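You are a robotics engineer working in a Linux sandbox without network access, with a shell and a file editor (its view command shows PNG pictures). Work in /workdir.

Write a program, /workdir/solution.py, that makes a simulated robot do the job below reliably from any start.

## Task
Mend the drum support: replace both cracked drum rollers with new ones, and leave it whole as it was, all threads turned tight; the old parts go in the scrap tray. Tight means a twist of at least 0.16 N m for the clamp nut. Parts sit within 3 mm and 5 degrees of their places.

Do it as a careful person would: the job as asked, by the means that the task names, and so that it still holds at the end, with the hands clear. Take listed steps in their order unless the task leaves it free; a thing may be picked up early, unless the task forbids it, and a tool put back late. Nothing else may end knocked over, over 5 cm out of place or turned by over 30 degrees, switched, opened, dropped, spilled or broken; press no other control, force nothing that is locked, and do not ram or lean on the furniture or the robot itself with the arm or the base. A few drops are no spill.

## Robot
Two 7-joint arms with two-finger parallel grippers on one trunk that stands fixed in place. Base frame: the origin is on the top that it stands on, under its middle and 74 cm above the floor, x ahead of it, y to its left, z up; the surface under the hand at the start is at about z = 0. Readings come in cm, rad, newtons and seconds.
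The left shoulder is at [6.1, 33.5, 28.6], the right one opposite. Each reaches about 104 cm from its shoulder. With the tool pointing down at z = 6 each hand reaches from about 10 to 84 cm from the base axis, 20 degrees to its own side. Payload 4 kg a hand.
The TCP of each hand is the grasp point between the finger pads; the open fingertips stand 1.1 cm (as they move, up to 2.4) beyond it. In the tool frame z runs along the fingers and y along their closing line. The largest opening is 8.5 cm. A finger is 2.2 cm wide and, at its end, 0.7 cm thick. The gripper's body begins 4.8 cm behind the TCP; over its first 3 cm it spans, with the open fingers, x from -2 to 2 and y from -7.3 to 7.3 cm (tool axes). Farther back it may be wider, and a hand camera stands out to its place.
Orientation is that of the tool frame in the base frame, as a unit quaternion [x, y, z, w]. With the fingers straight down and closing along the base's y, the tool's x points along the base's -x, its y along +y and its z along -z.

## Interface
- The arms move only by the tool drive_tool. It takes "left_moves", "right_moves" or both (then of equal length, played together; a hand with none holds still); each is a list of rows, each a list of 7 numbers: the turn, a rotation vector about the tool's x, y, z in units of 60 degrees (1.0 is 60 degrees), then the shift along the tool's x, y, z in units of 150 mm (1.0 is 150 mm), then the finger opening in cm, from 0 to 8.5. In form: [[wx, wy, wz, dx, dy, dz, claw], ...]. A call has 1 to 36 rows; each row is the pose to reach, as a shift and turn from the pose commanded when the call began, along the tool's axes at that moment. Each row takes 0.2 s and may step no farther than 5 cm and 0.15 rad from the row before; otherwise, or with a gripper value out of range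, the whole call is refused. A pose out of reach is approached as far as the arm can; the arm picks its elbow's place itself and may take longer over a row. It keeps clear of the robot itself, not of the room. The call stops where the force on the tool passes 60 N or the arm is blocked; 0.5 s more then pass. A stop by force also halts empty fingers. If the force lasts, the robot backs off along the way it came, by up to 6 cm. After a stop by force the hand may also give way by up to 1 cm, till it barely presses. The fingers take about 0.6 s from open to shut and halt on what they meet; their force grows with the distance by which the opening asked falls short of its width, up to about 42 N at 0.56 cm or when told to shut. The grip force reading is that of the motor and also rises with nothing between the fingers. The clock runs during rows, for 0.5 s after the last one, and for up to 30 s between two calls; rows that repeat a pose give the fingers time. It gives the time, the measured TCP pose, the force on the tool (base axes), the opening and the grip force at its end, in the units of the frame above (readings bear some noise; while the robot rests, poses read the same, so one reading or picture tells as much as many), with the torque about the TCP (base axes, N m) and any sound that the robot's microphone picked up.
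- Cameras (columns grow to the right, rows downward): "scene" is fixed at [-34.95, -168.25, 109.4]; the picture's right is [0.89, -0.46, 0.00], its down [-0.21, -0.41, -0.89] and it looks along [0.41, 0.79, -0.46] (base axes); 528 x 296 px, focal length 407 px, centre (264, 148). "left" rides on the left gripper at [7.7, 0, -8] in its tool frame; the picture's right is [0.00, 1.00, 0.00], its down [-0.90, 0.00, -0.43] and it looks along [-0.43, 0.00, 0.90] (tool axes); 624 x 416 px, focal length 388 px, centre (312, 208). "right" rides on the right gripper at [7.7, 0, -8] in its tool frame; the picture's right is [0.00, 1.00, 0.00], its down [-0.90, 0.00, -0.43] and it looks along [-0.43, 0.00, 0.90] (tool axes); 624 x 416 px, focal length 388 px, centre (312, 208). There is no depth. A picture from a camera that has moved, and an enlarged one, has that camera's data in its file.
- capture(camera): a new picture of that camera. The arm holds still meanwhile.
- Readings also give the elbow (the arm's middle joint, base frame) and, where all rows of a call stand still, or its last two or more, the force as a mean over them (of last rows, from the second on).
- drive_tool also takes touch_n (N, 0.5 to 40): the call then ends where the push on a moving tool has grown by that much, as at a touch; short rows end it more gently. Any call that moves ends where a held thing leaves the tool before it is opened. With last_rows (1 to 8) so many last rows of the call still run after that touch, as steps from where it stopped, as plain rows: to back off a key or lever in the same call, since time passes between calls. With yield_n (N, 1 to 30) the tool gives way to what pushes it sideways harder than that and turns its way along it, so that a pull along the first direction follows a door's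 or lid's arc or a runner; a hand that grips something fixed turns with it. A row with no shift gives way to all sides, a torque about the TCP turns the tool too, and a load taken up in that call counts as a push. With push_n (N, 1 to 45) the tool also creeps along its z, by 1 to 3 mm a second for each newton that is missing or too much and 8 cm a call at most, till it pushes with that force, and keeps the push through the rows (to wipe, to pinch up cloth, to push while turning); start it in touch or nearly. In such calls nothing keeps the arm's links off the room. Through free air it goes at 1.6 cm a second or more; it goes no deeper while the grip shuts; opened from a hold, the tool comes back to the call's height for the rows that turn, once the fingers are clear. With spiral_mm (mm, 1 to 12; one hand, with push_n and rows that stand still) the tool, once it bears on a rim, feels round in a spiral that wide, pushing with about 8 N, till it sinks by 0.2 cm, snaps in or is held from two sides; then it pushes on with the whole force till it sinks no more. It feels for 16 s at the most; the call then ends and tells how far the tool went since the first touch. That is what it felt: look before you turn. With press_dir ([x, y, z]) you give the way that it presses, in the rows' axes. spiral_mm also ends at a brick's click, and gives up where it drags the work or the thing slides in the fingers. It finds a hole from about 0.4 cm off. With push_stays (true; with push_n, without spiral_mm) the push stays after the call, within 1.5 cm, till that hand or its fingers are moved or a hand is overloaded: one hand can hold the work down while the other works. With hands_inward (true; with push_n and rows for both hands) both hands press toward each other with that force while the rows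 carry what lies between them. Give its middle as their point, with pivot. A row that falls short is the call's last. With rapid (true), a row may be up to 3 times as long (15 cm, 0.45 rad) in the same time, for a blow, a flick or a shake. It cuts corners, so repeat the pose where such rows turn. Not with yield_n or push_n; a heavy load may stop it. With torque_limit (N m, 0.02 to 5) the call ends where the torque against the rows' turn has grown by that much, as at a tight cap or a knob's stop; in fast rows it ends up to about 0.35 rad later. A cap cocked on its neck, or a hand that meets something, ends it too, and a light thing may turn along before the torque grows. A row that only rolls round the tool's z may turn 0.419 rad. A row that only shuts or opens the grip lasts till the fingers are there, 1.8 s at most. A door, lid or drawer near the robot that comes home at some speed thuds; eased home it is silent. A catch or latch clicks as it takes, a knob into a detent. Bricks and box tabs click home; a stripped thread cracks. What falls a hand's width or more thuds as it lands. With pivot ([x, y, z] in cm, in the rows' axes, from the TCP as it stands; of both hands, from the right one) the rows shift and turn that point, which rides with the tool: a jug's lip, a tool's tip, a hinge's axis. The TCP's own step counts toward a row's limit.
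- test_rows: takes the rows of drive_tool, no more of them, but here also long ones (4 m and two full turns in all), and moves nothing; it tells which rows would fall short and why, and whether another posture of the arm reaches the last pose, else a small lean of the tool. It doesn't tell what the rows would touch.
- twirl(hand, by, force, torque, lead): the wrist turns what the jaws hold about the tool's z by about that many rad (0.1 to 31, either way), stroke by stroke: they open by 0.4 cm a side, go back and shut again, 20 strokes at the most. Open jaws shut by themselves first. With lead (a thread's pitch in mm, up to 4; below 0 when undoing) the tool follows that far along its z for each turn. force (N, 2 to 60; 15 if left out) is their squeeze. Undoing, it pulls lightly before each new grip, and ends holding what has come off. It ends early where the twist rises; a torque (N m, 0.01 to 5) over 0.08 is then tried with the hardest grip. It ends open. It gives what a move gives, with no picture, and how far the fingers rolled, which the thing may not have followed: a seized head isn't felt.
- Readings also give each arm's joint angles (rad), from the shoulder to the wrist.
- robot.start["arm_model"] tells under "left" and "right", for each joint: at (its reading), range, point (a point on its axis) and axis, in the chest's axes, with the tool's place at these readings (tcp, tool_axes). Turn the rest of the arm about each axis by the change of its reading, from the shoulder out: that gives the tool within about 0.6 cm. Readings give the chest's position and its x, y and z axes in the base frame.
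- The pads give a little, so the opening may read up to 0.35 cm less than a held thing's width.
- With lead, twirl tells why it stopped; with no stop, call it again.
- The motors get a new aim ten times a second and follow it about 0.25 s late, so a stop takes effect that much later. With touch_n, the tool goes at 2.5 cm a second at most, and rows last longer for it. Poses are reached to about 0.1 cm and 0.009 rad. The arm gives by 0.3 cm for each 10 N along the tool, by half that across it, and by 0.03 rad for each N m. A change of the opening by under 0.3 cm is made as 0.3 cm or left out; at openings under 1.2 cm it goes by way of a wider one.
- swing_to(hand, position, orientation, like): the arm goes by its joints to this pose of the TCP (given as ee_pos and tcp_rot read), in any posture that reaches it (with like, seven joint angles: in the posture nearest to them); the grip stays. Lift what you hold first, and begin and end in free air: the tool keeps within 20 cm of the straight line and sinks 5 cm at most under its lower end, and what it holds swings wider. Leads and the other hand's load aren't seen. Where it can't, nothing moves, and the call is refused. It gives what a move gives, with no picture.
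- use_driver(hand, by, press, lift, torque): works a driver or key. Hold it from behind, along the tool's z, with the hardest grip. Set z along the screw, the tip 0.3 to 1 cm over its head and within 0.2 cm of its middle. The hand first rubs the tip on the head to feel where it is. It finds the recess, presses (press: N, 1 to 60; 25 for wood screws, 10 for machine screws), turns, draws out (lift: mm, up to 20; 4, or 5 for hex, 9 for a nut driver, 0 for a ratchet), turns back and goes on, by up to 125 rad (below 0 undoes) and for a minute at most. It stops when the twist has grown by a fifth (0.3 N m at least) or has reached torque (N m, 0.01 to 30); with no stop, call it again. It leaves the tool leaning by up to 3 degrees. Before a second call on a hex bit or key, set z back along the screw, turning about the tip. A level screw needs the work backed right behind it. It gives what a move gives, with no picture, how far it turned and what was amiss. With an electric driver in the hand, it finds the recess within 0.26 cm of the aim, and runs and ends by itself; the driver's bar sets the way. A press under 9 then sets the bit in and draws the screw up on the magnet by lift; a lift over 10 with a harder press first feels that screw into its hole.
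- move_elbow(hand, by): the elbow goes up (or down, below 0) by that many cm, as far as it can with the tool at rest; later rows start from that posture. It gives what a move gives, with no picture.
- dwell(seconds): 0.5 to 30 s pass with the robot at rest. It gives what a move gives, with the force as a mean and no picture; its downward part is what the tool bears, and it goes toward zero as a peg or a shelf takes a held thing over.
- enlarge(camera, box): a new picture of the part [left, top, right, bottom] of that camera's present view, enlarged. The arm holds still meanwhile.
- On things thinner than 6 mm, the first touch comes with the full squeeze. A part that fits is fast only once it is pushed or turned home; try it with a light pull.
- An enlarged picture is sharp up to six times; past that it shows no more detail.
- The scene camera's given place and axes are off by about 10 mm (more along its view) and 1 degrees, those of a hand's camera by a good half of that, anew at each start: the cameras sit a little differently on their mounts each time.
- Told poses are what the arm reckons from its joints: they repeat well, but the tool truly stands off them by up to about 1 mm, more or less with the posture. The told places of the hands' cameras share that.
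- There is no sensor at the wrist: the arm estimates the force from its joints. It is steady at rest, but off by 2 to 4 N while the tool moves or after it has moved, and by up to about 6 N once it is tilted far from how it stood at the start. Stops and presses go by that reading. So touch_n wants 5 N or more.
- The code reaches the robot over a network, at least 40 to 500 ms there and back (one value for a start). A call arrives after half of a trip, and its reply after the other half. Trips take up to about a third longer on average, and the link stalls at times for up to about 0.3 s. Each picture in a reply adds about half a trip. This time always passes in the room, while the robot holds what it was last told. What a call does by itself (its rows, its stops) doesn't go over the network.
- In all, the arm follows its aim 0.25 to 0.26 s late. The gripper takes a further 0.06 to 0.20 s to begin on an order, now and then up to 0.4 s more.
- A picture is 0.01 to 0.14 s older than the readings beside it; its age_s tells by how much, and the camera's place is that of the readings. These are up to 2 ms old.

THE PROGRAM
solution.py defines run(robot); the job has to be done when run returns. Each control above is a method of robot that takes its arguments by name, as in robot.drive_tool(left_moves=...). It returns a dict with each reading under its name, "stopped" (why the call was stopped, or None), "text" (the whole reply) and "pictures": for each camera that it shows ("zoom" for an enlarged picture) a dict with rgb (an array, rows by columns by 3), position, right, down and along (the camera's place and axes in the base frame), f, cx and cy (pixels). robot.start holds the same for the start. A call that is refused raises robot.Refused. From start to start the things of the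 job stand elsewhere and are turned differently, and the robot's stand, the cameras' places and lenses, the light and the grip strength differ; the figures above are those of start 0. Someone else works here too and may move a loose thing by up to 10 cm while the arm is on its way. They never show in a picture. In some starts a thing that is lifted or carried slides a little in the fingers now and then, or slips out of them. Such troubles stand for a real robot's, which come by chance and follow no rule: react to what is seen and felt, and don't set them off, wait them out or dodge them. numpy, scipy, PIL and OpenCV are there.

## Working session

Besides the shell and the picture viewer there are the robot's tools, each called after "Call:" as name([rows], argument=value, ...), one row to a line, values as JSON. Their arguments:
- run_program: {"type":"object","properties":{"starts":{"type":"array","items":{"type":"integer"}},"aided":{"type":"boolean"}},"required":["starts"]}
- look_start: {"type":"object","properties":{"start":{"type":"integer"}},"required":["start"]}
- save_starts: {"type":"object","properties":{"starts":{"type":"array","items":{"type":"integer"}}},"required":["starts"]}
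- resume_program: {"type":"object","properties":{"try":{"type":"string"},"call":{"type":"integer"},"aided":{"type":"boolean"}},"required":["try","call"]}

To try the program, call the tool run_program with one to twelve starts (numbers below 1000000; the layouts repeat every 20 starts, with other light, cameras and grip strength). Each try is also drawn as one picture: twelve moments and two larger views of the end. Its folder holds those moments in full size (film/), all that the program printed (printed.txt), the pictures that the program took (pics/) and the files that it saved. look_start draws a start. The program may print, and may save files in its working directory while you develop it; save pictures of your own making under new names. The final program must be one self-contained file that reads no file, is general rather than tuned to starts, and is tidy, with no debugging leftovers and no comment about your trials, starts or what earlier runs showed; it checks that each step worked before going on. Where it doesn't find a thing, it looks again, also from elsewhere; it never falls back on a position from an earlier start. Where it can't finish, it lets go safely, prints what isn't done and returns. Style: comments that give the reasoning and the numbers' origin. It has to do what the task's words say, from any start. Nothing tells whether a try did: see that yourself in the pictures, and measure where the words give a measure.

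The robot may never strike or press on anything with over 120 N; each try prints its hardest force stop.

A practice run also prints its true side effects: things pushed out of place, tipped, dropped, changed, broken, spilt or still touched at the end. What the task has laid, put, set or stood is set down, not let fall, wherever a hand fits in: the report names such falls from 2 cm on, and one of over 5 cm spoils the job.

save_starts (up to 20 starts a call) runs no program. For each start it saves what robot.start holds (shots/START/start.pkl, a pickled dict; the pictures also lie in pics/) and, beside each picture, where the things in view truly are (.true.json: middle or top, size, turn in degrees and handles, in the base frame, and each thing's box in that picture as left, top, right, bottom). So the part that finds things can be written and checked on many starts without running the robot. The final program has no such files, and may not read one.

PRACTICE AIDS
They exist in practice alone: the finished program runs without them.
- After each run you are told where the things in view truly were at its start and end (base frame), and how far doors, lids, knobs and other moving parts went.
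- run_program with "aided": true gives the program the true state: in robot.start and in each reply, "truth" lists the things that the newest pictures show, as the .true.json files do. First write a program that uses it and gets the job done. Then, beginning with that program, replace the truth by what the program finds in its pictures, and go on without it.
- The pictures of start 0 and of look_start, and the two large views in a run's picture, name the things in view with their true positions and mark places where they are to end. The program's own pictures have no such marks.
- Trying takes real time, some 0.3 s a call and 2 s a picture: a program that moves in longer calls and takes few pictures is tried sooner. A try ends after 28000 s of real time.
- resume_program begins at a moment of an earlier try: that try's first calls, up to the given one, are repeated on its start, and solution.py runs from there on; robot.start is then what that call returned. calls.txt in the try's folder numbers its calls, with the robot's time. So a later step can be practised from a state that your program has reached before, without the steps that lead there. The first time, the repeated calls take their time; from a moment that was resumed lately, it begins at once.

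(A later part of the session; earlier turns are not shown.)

Call:
run_program(starts=[84,85,88,91,94,96,97,99,101,102,103,109], aided=true)

```text
start 84: the program ran to its end; ended at 1963 s after 541 calls; force stops 0; side effects: none; picture: runs/052_start84/film.png
truly, at the start (base frame, cm): tie bar middle [60.0, 0.0, 8.6], turned -90.0 degrees; drum roller middle [45.4, 30.0, 1.5], turned 24.0 degrees; axle spacer middle [60.0, 10.0, 7.5], turned -90.0 degrees; drum roller middle [70.3, 24.6, 1.5], turned 116.0 degrees; axle spacer middle [60.0, -10.0, 7.5], turned -90.0 degrees; clamp nut middle [60.0, 10.0, 9.9], turned -90.0 degrees; clamp nut middle [60.0, -10.0, 9.9], turned -90.0 degrees; cracked drum roller middle [60.0, 10.0, 5.3], turned -90.0 degrees; cracked drum roller middle [60.0, -10.0, 5.3], turned -90.0 degrees; scrap top [60.0, -29.0, 0.4], turned -90.0 degrees; scrap tray middle [60.0, -29.0, 1.5], turned -90.0 degrees
truly, at the end (base frame, cm): tie bar middle [60.1, -0.1, 8.6], turned -90.0 degrees; drum roller middle [60.0, 10.0, 5.3], turned 5.0 degrees; axle spacer middle [60.0, 10.0, 7.5], turned -21.0 degrees; drum roller middle [60.1, -10.0, 5.3], turned 84.0 degrees; axle spacer middle [60.1, -10.0, 7.5], turned -83.0 degrees; clamp nut middle [60.0, 10.0, 9.9], turned 2.0 degrees; clamp nut middle [60.0, -10.0, 9.9], turned -89.0 degrees; cracked drum roller middle [55.7, -28.9, 1.9], turned -111.0 degrees; cracked drum roller middle [64.4, -29.0, 1.9], turned -104.0 degrees; scrap top [60.1, -29.0, 0.4], turned -90.0 degrees; scrap tray middle [60.1, -29.0, 1.5], turned -90.0 degrees
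inject clamp nut 1 from z 13.3 at 3 0
the clamp nut slipped out of the fingers; looking for it
inject cracked roller 0 from z 6.7 at 4.5 0
the cracked roller slipped out of the fingers; looking for it
inject cracked roller 1 from z 6.6 at 4.5 0
the cracked roller slipped out of the fingers; looking for it
inject clamp nut 1 from z 2.7 at 4 15
the clamp nut slipped out of the fingers; looking for it
Both rollers are replaced, the nuts are tight and the old rollers are in the tray.

start 85: the program ran to its end; ended at 1863 s after 502 calls; force stops 0; side effects: none; picture: runs/052_start85/film.png
truly, at the start (base frame, cm): tie bar middle [55.0, 5.0, 8.6], turned -90.0 degrees; drum roller middle [51.3, 41.8, 1.5], turned 71.0 degrees; axle spacer middle [55.0, 15.0, 7.5], turned -90.0 degrees; drum roller middle [62.9, 26.6, 1.5], turned -30.0 degrees; axle spacer middle [55.0, -5.0, 7.5], turned -90.0 degrees; clamp nut middle [55.0, 15.0, 9.9], turned -90.0 degrees; clamp nut middle [55.0, -5.0, 9.9], turned -90.0 degrees; cracked drum roller middle [55.0, 15.0, 5.3], turned -90.0 degrees; cracked drum roller middle [55.0, -5.0, 5.3], turned -90.0 degrees; scrap top [55.0, -24.0, 0.4], turned -90.0 degrees; scrap tray middle [55.0, -24.0, 1.5], turned -90.0 degrees
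truly, at the end (base frame, cm): tie bar middle [55.0, 5.0, 8.6], turned -90.0 degrees; drum roller middle [55.0, 15.1, 5.3], turned 35.0 degrees; axle spacer middle [55.0, 15.0, 7.5], turned -85.0 degrees; drum roller middle [55.0, -5.0, 5.3], turned -61.0 degrees; axle spacer middle [54.9, -5.0, 7.5], turned -88.0 degrees; clamp nut middle [55.0, 15.0, 9.9], turned 93.0 degrees; clamp nut middle [55.0, -5.0, 9.9], turned -113.0 degrees; cracked drum roller middle [50.7, -24.0, 1.9], turned -123.0 degrees; cracked drum roller middle [59.4, -24.0, 1.9], turned -100.0 degrees; scrap top [55.1, -24.0, 0.4], turned -90.0 degrees; scrap tray middle [55.1, -24.0, 1.5], turned -90.0 degrees
inject tie bar None from z 10.7 at 3 0
the tie bar slipped out of the fingers; looking for it
inject spacer 1 from z 2.6 at 4 0
the spacer slipped out of the fingers; looking for it
inject clamp nut 0 from z 2.7 at 5 0
the clamp nut slipped out of the fingers; looking for it
inject clamp nut 0 from z 2.7 at 4 25
the clamp nut slipped out of the fingers; looking for it
Both rollers are replaced, the nuts are tight and the old rollers are in the tray.

start 88: the program ran to its end; ended at 1847 s after 513 calls; force stops 0; side effects: none; picture: runs/052_start88/film.png
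truly, at the start (base frame, cm): tie bar middle [55.0, 5.0, 8.6], turned -90.0 degrees; drum roller middle [62.7, 25.4, 1.5], turned -32.0 degrees; axle spacer middle [55.0, 15.0, 7.5], turned -90.0 degrees; drum roller middle [66.8, 49.5, 1.5], turned 92.0 degrees; axle spacer middle [55.0, -5.0, 7.5], turned -90.0 degrees; clamp nut middle [55.0, 15.0, 9.9], turned -90.0 degrees; clamp nut middle [55.0, -5.0, 9.9], turned -90.0 degrees; cracked drum roller middle [55.0, 15.0, 5.3], turned -90.0 degrees; cracked drum roller middle [55.0, -5.0, 5.3], turned -90.0 degrees; scrap top [55.0, -24.0, 0.4], turned -90.0 degrees; scrap tray middle [55.0, -24.0, 1.5], turned -90.0 degrees; leaflet middle [83.4, -5.7, 13.3], turned -90.0 degrees
truly, at the end (base frame, cm): tie bar middle [55.0, 5.0, 8.6], turned -90.0 degrees; drum roller middle [55.1, -5.0, 5.3], turned -63.0 degrees; axle spacer middle [55.1, 15.0, 7.5], turned -127.0 degrees; drum roller middle [55.0, 15.1, 5.3], turned 56.0 degrees; axle spacer middle [55.0, -4.9, 7.5], turned -85.0 degrees; clamp nut middle [55.0, 15.0, 9.9], turned 92.0 degrees; clamp nut middle [55.0, -5.0, 9.9], turned -175.0 degrees; cracked drum roller middle [50.7, -24.0, 1.9], turned -123.0 degrees; cracked drum roller middle [59.2, -24.1, 1.9], turned -102.0 degrees; scrap top [55.1, -24.0, 0.4], turned -90.0 degrees; scrap tray middle [55.1, -24.0, 1.5], turned -90.0 degrees; leaflet middle [83.4, -5.7, 13.3], turned -90.0 degrees
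inject clamp nut 0 from z 13.0 at 4 0
the clamp nut slipped out of the fingers; looking for it
inject spacer 1 from z 9.4 at 4.5 0
the spacer slipped out of the fingers; looking for it
the tie bar slipped out of the fingers; looking for it
inject tie bar None from z 2.5 at 3.5 0
the tie bar slipped out of the fingers; looking for it
inject clamp nut 0 from z 2.7 at 4 15
the clamp nut slipped out of the fingers; looking for it
Both rollers are replaced, the nuts are tight and the old rollers are in the tray.

start 91: the program ran to its end; ended at 1580 s after 383 calls; force stops 0; side effects: none; picture: runs/052_start91/film.png
truly, at the start (base frame, cm): tie bar middle [60.0, 0.0, 8.6], turned -90.0 degrees; drum roller middle [68.8, 33.1, 1.5], turned -165.0 degrees; axle spacer middle [60.0, 10.0, 7.5], turned -90.0 degrees; drum roller middle [47.5, 17.9, 1.5], turned 177.0 degrees; axle spacer middle [60.0, -10.0, 7.5], turned -90.0 degrees; clamp nut middle [60.0, 10.0, 9.9], turned -90.0 degrees; clamp nut middle [60.0, -10.0, 9.9], turned -90.0 degrees; cracked drum roller middle [60.0, 10.0, 5.3], turned -90.0 degrees; cracked drum roller middle [60.0, -10.0, 5.3], turned -90.0 degrees; scrap top [60.0, -29.0, 0.4], turned -90.0 degrees
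truly, at the end (base frame, cm): tie bar middle [60.0, 0.0, 8.6], turned -90.0 degrees; drum roller middle [60.0, 10.0, 5.3], turned 172.0 degrees; axle spacer middle [60.0, 10.0, 7.5], turned -91.0 degrees; drum roller middle [60.1, -10.0, 5.3], turned 169.0 degrees; axle spacer middle [60.0, -10.1, 7.5], turned -90.0 degrees; clamp nut middle [60.0, 10.0, 9.9], turned 120.0 degrees; clamp nut middle [60.0, -10.0, 9.9], turned -89.0 degrees; cracked drum roller middle [55.9, -28.9, 1.9], turned -113.0 degrees; cracked drum roller middle [64.3, -29.0, 1.9], turned -101.0 degrees; scrap top [60.0, -29.0, 0.4], turned -90.0 degrees; scrap tray middle [60.0, -29.0, 1.5], turned -90.0 degrees; leaflet middle [84.9, 0.3, 13.3], turned -79.0 degrees
the cracked roller slipped out of the fingers; looking for it
inject spacer 0 from z 2.6 at 3 0
the spacer slipped out of the fingers; looking for it
inject spacer 0 from z 2.6 at 3 0
the spacer slipped out of the fingers; looking for it
Both rollers are replaced, the nuts are tight and the old rollers are in the tray.

start 94: the program ran to its end; ended at 1542 s after 372 calls; force stops 0; side effects: none; picture: runs/052_start94/film.png
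truly, at the start (base frame, cm): tie bar middle [60.0, 0.0, 8.6], turned -90.0 degrees; drum roller middle [58.7, 25.5, 1.5], turned 87.0 degrees; axle spacer middle [60.0, 10.0, 7.5], turned -90.0 degrees; drum roller middle [51.4, 39.3, 1.5], turned -159.0 degrees; axle spacer middle [60.0, -10.0, 7.5], turned -90.0 degrees; clamp nut middle [60.0, 10.0, 9.9], turned -90.0 degrees; clamp nut middle [60.0, -10.0, 9.9], turned -90.0 degrees; cracked drum roller middle [60.0, 10.0, 5.3], turned -90.0 degrees; cracked drum roller middle [60.0, -10.0, 5.3], turned -90.0 degrees; scrap top [60.0, -29.0, 0.4], turned -90.0 degrees; scrap tray middle [60.0, -29.0, 1.5], turned -90.0 degrees
truly, at the end (base frame, cm): tie bar middle [60.1, 0.1, 8.6], turned -90.0 degrees; drum roller middle [60.1, -10.0, 5.3], turned 58.0 degrees; axle spacer middle [60.0, 10.1, 7.5], turned -91.0 degrees; drum roller middle [60.1, 10.0, 5.3], turned 171.0 degrees; axle spacer middle [60.0, -10.0, 7.5], turned -89.0 degrees; clamp nut middle [60.0, 10.0, 9.9], turned 89.0 degrees; clamp nut middle [60.0, -10.0, 9.9], turned -89.0 degrees; cracked drum roller middle [55.7, -28.9, 1.9], turned -114.0 degrees; cracked drum roller middle [64.3, -28.9, 1.9], turned -99.0 degrees; scrap top [60.1, -29.0, 0.4], turned -90.0 degrees; scrap tray middle [60.1, -29.0, 1.5], turned -90.0 degrees
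inject tie bar None from z 10.7 at 4.5 0
the tie bar slipped out of the fingers; looking for it
inject new roller 0 from z 2.8 at 3 0
the new roller slipped out of the fingers; looking for it
Both rollers are replaced, the nuts are tight and the old rollers are in the tray.

start 96: the program ran to its end; ended at 2056 s after 556 calls; force stops 0; side effects: none; picture: runs/052_start96/film.png
truly, at the start (base frame, cm): tie bar middle [55.0, -5.0, 8.6], turned -90.0 degrees; drum roller middle [57.6, 16.0, 1.5], turned 24.0 degrees; axle spacer middle [55.0, 5.0, 7.5], turned -90.0 degrees; drum roller middle [37.6, 5.1, 1.5], turned -73.0 degrees; axle spacer middle [55.0, -15.0, 7.5], turned -90.0 degrees; clamp nut middle [55.0, 5.0, 9.9], turned -90.0 degrees; clamp nut middle [55.0, -15.0, 9.9], turned -90.0 degrees; cracked drum roller middle [55.0, 5.0, 5.3], turned -90.0 degrees; cracked drum roller middle [55.0, -15.0, 5.3], turned -90.0 degrees; scrap top [55.0, -34.0, 0.4], turned -90.0 degrees; scrap tray middle [55.0, -34.0, 1.5], turned -90.0 degrees
truly, at the end (base frame, cm): tie bar middle [55.0, -5.1, 8.6], turned -90.0 degrees; drum roller middle [55.0, 5.0, 5.3], turned 14.0 degrees; axle spacer middle [55.0, 5.0, 7.5], turned -87.0 degrees; drum roller middle [55.0, -15.0, 5.3], turned -103.0 degrees; axle spacer middle [55.0, -14.9, 7.5], turned -92.0 degrees; clamp nut middle [55.0, 5.0, 9.9], turned 92.0 degrees; clamp nut middle [55.0, -15.0, 9.9], turned 170.0 degrees; cracked drum roller middle [51.0, -34.1, 1.9], turned -109.0 degrees; cracked drum roller middle [59.4, -33.9, 1.9], turned -94.0 degrees; scrap top [55.1, -34.0, 0.4], turned -90.0 degrees; scrap tray middle [55.1, -34.0, 1.5], turned -90.0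 degrees
inject cracked roller 0 from z 6.6 at 3.5 0
the cracked roller slipped out of the fingers; looking for it
inject spacer 1 from z 2.6 at 3 0
the spacer slipped out of the fingers; looking for it
inject clamp nut 0 from z 2.7 at 4 15
the clamp nut slipped out of the fingers; looking for it
inject clamp nut 0 from z 2.9 at 4 0
the clamp nut slipped out of the fingers; looking for it
the clamp nut slipped out of the fingers; looking for it
Both rollers are replaced, the nuts are tight and the old rollers are in the tray.

start 97: the program ran to its end; ended at 1040 s after 378 calls; force stops 0; side effects: none; picture: runs/052_start97/film.png
truly, at the start (base frame, cm): tie bar middle [55.0, 5.0, 8.6], turned -90.0 degrees; drum roller middle [67.3, 26.8, 1.5], turned -132.0 degrees; axle spacer middle [55.0, 15.0, 7.5], turned -90.0 degrees; drum roller middle [53.8, 48.6, 1.5], turned -66.0 degrees; axle spacer middle [55.0, -5.0, 7.5], turned -90.0 degrees; clamp nut middle [55.0, 15.0, 9.9], turned -90.0 degrees; clamp nut middle [55.0, -5.0, 9.9], turned -90.0 degrees; cracked drum roller middle [55.0, 15.0, 5.3], turned -90.0 degrees; cracked drum roller middle [55.0, -5.0, 5.3], turned -90.0 degrees; scrap top [55.0, -24.0, 0.4], turned -90.0 degrees; scrap tray middle [55.0, -24.0, 1.5], turned -90.0 degrees
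truly, at the end (base frame, cm): tie bar middle [55.0, 5.0, 8.6], turned -90.0 degrees; drum roller middle [67.3, 26.8, 1.5], turned -132.0 degrees; drum roller middle [53.8, 48.6, 1.5], turned -66.0 degrees; axle spacer middle [55.0, -5.0, 7.5], turned -90.0 degrees; clamp nut middle [55.0, 15.0, 9.9], turned -90.0 degrees; clamp nut middle [48.3, -4.2, 0.8], turned 17.0 degrees; cracked drum roller middle [55.0, 15.0, 5.3], turned -90.0 degrees; cracked drum roller middle [55.0, -5.0, 5.3], turned -90.0 degrees; scrap top [55.0, -24.0, 0.4], turned -90.0 degrees
inject clamp nut 0 from z 13.2 at 4 0
the clamp nut slipped out of the fingers; looking for it
inject clamp nut 0 from z 14.6 at 4 0
the clamp nut slipped out of the fingers; looking for it
Stopped: the clamp nut could not be gripped.  Not done: take off the right clamp nut; take off the left clamp nut; take off the tie bar; take off the right spacer; take off the left spacer; scrap the right cracked roller; scrap the left cracked roller; fit the right new roller; fit the left new roller; refit the right spacer; refit the left spacer; refit the tie bar; refit and tighten the right clamp nut; refit and tighten the left clamp nut; look the work over.

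start 99: the program ran to its end; ended at 1831 s after 447 calls; force stops 0; side effects: none; picture: runs/052_start99/film.png
truly, at the start (base frame, cm): tie bar middle [60.0, 0.0, 8.6], turned -90.0 degrees; drum roller middle [57.3, 21.5, 1.5], turned -15.0 degrees; axle spacer middle [60.0, 10.0, 7.5], turned -90.0 degrees; drum roller middle [74.2, 28.3, 1.5], turned 177.0 degrees; axle spacer middle [60.0, -10.0, 7.5], turned -90.0 degrees; clamp nut middle [60.0, 10.0, 9.9], turned -90.0 degrees; clamp nut middle [60.0, -10.0, 9.9], turned -90.0 degrees; cracked drum roller middle [60.0, 10.0, 5.3], turned -90.0 degrees; cracked drum roller middle [60.0, -10.0, 5.3], turned -90.0 degrees; scrap top [60.0, -29.0, 0.4], turned -90.0 degrees; scrap tray middle [60.0, -29.0, 1.5], turned -90.0 degrees
truly, at the end (base frame, cm): tie bar middle [60.0, -0.1, 8.6], turned -90.0 degrees; drum roller middle [60.0, -10.0, 5.3], turned -71.0 degrees; axle spacer middle [60.0, 10.0, 7.5], turned -91.0 degrees; drum roller middle [60.0, 10.1, 5.3], turned 158.0 degrees; axle spacer middle [60.1, -10.0, 7.5], turned -89.0 degrees; clamp nut middle [60.0, 10.0, 9.9], turned 78.0 degrees; clamp nut middle [60.0, -10.0, 9.9], turned -44.0 degrees; cracked drum roller middle [55.9, -29.1, 1.9], turned -114.0 degrees; cracked drum roller middle [64.5, -28.9, 1.9], turned -99.0 degrees; scrap top [60.1, -29.0, 0.4], turned -90.0 degrees; scrap tray middle [60.1, -29.0, 1.5], turned -90.0 degrees; leaflet middle [87.4, -12.2, 13.3], turned -94.0 degrees
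inject clamp nut 0 from z 12.9 at 4 0
the clamp nut slipped out of the fingers; looking for it
inject clamp nut 1 from z 13.1 at 3 0
the clamp nut slipped out of the fingers; looking for it
inject tie bar None from z 10.7 at 5 0
the tie bar slipped out of the fingers; looking for it
inject tie bar None from z 2.5 at 3 0
the tie bar slipped out of the fingers; looking for it
Both rollers are replaced, the nuts are tight and the old rollers are in the tray.

start 101: the program ran to its end; ended at 1727 s after 448 calls; force stops 0; side effects: none; picture: runs/052_start101/film.png
truly, at the start (base frame, cm): tie bar middle [55.0, -5.0, 8.6], turned -90.0 degrees; drum roller middle [69.4, 32.0, 1.5], turned 132.0 degrees; axle spacer middle [55.0, 5.0, 7.5], turned -90.0 degrees; drum roller middle [41.9, 39.0, 1.5], turned 94.0 degrees; axle spacer middle [55.0, -15.0, 7.5], turned -90.0 degrees; clamp nut middle [55.0, 5.0, 9.9], turned -90.0 degrees; clamp nut middle [55.0, -15.0, 9.9], turned -90.0 degrees; cracked drum roller middle [55.0, 5.0, 5.3], turned -90.0 degrees; cracked drum roller middle [55.0, -15.0, 5.3], turned -90.0 degrees; scrap top [55.0, -34.0, 0.4], turned -90.0 degrees; scrap tray middle [55.0, -34.0, 1.5], turned -90.0 degrees
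truly, at the end (base frame, cm): tie bar middle [55.0, -5.0, 8.6], turned -90.0 degrees; drum roller middle [55.0, -15.0, 5.3], turned 89.0 degrees; axle spacer middle [55.0, 5.0, 7.5], turned -97.0 degrees; drum roller middle [55.1, 5.0, 5.3], turned 55.0 degrees; axle spacer middle [55.0, -15.0, 7.5], turned -82.0 degrees; clamp nut middle [55.0, 5.0, 9.9], turned 83.0 degrees; clamp nut middle [55.0, -15.0, 9.9], turned 4.0 degrees; cracked drum roller middle [50.7, -34.0, 1.9], turned -110.0 degrees; cracked drum roller middle [59.3, -34.0, 1.9], turned -91.0 degrees; scrap top [55.1, -34.0, 0.4], turned -90.0 degrees; scrap tray middle [55.1, -34.0, 1.5], turned -90.0 degrees
inject tie bar None from z 10.7 at 3.5 0
the tie bar slipped out of the fingers; looking for it
the tie bar slipped out of the fingers; looking for it
inject clamp nut 0 from z 2.7 at 5 25
the clamp nut slipped out of the fingers; looking for it
inject clamp nut 0 from z 2.7 at 6 0
the clamp nut slipped out of the fingers; looking for it
Both rollers are replaced, the nuts are tight and the old rollers are in the tray.

start 102: the program ran to its end; ended at 1910 s after 528 calls; force stops 0; side effects: none; picture: runs/052_start102/film.png
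truly, at the start (base frame, cm): tie bar middle [55.0, -5.0, 8.6], turned -90.0 degrees; drum roller middle [59.2, 19.0, 1.5], turned -138.0 degrees; axle spacer middle [55.0, 5.0, 7.5], turned -90.0 degrees; drum roller middle [58.4, 36.7, 1.5], turned 14.0 degrees; axle spacer middle [55.0, -15.0, 7.5], turned -90.0 degrees; clamp nut middle [55.0, 5.0, 9.9], turned -90.0 degrees; clamp nut middle [55.0, -15.0, 9.9], turned -90.0 degrees; cracked drum roller middle [55.0, 5.0, 5.3], turned -90.0 degrees; cracked drum roller middle [55.0, -15.0, 5.3], turned -90.0 degrees; scrap top [55.0, -34.0, 0.4], turned -90.0 degrees; scrap tray middle [55.0, -34.0, 1.5], turned -90.0 degrees
truly, at the end (base frame, cm): tie bar middle [55.0, -5.0, 8.6], turned -90.0 degrees; drum roller middle [55.0, -15.1, 5.3], turned -179.0 degrees; axle spacer middle [55.1, 5.0, 7.5], turned -124.0 degrees; drum roller middle [55.0, 5.0, 5.3], turned -19.0 degrees; axle spacer middle [54.9, -15.0, 7.5], turned -90.0 degrees; clamp nut middle [55.0, 5.0, 9.9], turned -6.0 degrees; clamp nut middle [55.0, -15.0, 9.9], turned -92.0 degrees; cracked drum roller middle [50.8, -34.1, 1.9], turned -109.0 degrees; cracked drum roller middle [59.3, -33.9, 1.9], turned -92.0 degrees; scrap top [55.0, -34.0, 0.4], turned -90.0 degrees; scrap tray middle [55.0, -34.0, 1.5], turned -90.0 degrees; leaflet middle [76.1, 0.8, 13.3], turned -89.0 degrees
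the new roller slipped out of the fingers; looking for it
inject new roller 0 from z 2.8 at 3 0
the new roller slipped out of the fingers; looking for it
the new roller slipped out of the fingers; looking for it
inject spacer 1 from z 2.6 at 4.5 0
the spacer slipped out of the fingers; looking for it
inject clamp nut 1 from z 2.7 at 4 25
the clamp nut slipped out of the fingers; looking for it
inject clamp nut 1 from z 2.8 at 3 0
the clamp nut slipped out of the fingers; looking for it
Both rollers are replaced, the nuts are tight and the old rollers are in the tray.

start 103: the program ran to its end; ended at 1892 s after 481 calls; force stops 0; side effects: none; picture: runs/052_start103/film.png
truly, at the start (base frame, cm): tie bar middle [55.0, -5.0, 8.6], turned -90.0 degrees; drum roller middle [62.0, 32.8, 1.5], turned -92.0 degrees; axle spacer middle [55.0, 5.0, 7.5], turned -90.0 degrees; drum roller middle [51.6, 22.4, 1.5], turned 148.0 degrees; axle spacer middle [55.0, -15.0, 7.5], turned -90.0 degrees; clamp nut middle [55.0, 5.0, 9.9], turned -90.0 degrees; clamp nut middle [55.0, -15.0, 9.9], turned -90.0 degrees; cracked drum roller middle [55.0, 5.0, 5.3], turned -90.0 degrees; cracked drum roller middle [55.0, -15.0, 5.3], turned -90.0 degrees; scrap top [55.0, -34.0, 0.4], turned -90.0 degrees; scrap tray middle [55.0, -34.0, 1.5], turned -90.0 degrees
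truly, at the end (base frame, cm): tie bar middle [55.1, -5.1, 8.6], turned -90.0 degrees; drum roller middle [55.1, 5.0, 5.3], turned -118.0 degrees; axle spacer middle [55.1, 5.0, 7.5], turned -105.0 degrees; drum roller middle [55.1, -15.0, 5.3], turned 117.0 degrees; axle spacer middle [55.0, -15.1, 7.5], turned -91.0 degrees; clamp nut middle [55.0, 5.0, 9.9], turned 38.0 degrees; clamp nut middle [55.0, -15.0, 9.9], turned 49.0 degrees; cracked drum roller middle [50.8, -34.1, 1.9], turned -108.0 degrees; cracked drum roller middle [59.3, -33.9, 1.9], turned -91.0 degrees; scrap top [55.1, -34.0, 0.4], turned -90.0 degrees; scrap tray middle [55.1, -34.0, 1.5], turned -90.0 degrees
inject clamp nut 1 from z 13.3 at 5 0
the clamp nut slipped out of the fingers; looking for it
inject spacer 1 from z 9.4 at 3 0
the spacer slipped out of the fingers; looking for it
inject tie bar None from z 2.5 at 4 0
the tie bar slipped out of the fingers; looking for it
inject clamp nut 0 from z 2.7 at 6 15
the clamp nut slipped out of the fingers; looking for it
Both rollers are replaced, the nuts are tight and the old rollers are in the tray.

start 109: the program ran to its end; ended at 1583 s after 378 calls; force stops 0; side effects: none; picture: runs/052_start109/film.png
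truly, at the start (base frame, cm): tie bar middle [55.0, -5.0, 8.6], turned -90.0 degrees; drum roller middle [58.8, 21.2, 1.5], turned -152.0 degrees; axle spacer middle [55.0, 5.0, 7.5], turned -90.0 degrees; drum roller middle [41.9, 22.3, 1.5], turned -71.0 degrees; axle spacer middle [55.0, -15.0, 7.5], turned -90.0 degrees; clamp nut middle [55.0, 5.0, 9.9], turned -90.0 degrees; clamp nut middle [55.0, -15.0, 9.9], turned -90.0 degrees; cracked drum roller middle [55.0, 5.0, 5.3], turned -90.0 degrees; cracked drum roller middle [55.0, -15.0, 5.3], turned -90.0 degrees; scrap top [55.0, -34.0, 0.4], turned -90.0 degrees; scrap tray middle [55.0, -34.0, 1.5], turned -90.0 degrees
truly, at the end (base frame, cm): tie bar middle [55.0, -5.1, 8.6], turned -90.0 degrees; drum roller middle [55.1, -15.0, 5.3], turned 176.0 degrees; axle spacer middle [55.0, 5.0, 7.5], turned -132.0 degrees; drum roller middle [55.1, 5.0, 5.3], turned -84.0 degrees; axle spacer middle [55.0, -14.9, 7.5], turned 108.0 degrees; clamp nut middle [55.0, 5.0, 9.9], turned 115.0 degrees; clamp nut middle [55.0, -15.0, 9.9], turned -92.0 degrees; cracked drum roller middle [51.1, -34.0, 1.9], turned -109.0 degrees; cracked drum roller middle [59.1, -33.8, 1.9], turned -93.0 degrees; scrap top [55.1, -34.0, 0.4], turned -90.0 degrees; scrap tray middle [55.1, -34.0, 1.5], turned -90.0 degrees
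inject spacer 1 from z 9.4 at 3 0
the spacer slipped out of the fingers; looking for it
inject spacer 0 from z 2.6 at 4 0
the spacer slipped out of the fingers; looking for it
Both rollers are replaced, the nuts are tight and the old rollers are in the tray.
```

```bash
cd /workdir && ls runs/052_start97 && cat nl.sh cut.sh && ./nl.sh 052_start97 | cut -c1-220 | head -120
```

```text
calls.txt
film
film.png
log.pkl
log.txt
pics
printed.txt
solution.py
#!/bin/sh
# nut episodes of a run
sed -n '/INJECT clamp/,$p' runs/$1/log.txt | grep "INJECT\|FOUND\|FACE\|plan_pick\|set_down\|lies_ready.*False\|sight.*False\|RAISED\|shows_seated\|> bring\|slip_over" | sed 's/clamp nut/nut/g; s/^ *//' | cut -c1-${2:-150}
#!/bin/sh
# cut.sh RUN FROM-PATTERN [n lines] [width]
sed -n "/$2/,\$p" runs/$1/log.txt | grep -v "= fit_rims" | sed 's/{.touch_n.: 6.0} /T /; s/ J \[[^]]*\]//; s/hand out of reach, approached as far as the arm can//' | head -${3:-60} | cut -c1-${4:-190}
INJECT nut 4 0
< unscrew RAISED Slipped('the nut slipped out of the fingers') 
FOUND nut0@[54.64, -5.02, 10.65] fitted True tilt 0.00 head 0 TRUE [54.7, -5.1, 11.5]t24y-38.0
= plan_pick  nut0@[54.64, -5.02, 10.65] aside -> (right,[54.98, -4.96, 13.35],-14.72,0)
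INJECT nut 4 0
< unscrew RAISED Slipped('the nut slipped out of the fingers') 
FOUND nut0@[48.43, -4.18, 0.0] fitted False tilt 0 head 0 TRUE [48.3, -4.2, 0.8]t0y17.0
= plan_pick  nut0@[48.43, -4.18, 0.0] aside -> (right,[48.43, -4.18, 2.7],-10.29,0)
= plan_pick  nut0@[48.27, -4.15, 0.0] aside -> (right,[48.27, -4.15, 2.7],-10.17,0)
FOUND nut0@[48.31, -4.15, 0.0] fitted False tilt 0 head 0 TRUE [48.3, -4.2, 0.8]t0y17.0
= plan_pick  nut0@[48.31, -4.15, 0.0] aside -> (right,[48.31, -4.15, 2.7],-10.19,0)
FOUND nut0@[48.31, -4.14, 0.0] fitted False tilt 0 head 0 TRUE [48.3, -4.2, 0.8]t0y17.0
= plan_pick  nut0@[48.31, -4.14, 0.0] aside -> (right,[48.31, -4.14, 2.7],-10.18,0)
FOUND nut0@[48.34, -4.15, 0.0] fitted False tilt 0 head 0 TRUE [48.3, -4.2, 0.8]t0y17.0
= plan_pick  nut0@[48.34, -4.15, 0.0] aside -> (right,[48.34, -4.15, 2.7],-10.20,0)
FOUND nut0@[48.32, -4.15, 0.0] fitted False tilt 0 head 0 TRUE [48.3, -4.2, 0.8]t0y17.0
= plan_pick  nut0@[48.32, -4.15, 0.0] aside -> (right,[48.32, -4.15, 2.7],-10.19,0)
FOUND nut0@[48.34, -4.17, 0.0] fitted False tilt 0 head 0 TRUE [48.3, -4.2, 0.8]t0y17.0
= plan_pick  nut0@[48.34, -4.17, 0.0] aside -> (right,[48.34, -4.17, 2.7],-10.22,0)
FOUND nut0@[48.32, -4.14, 0.0] fitted False tilt 0 head 0 TRUE [48.3, -4.2, 0.8]t0y17.0
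= plan_pick  nut0@[48.32, -4.14, 0.0] aside -> (right,[48.32, -4.14, 2.7],-10.19,0)
FOUND nut0@[48.36, -4.16, 0.0] fitted False tilt 0 head 0 TRUE [48.3, -4.2, 0.8]t0y17.0
< pick RAISED Trouble('the nut could not be gripped') 
< bring RAISED Trouble('the nut could not be gripped') 
```

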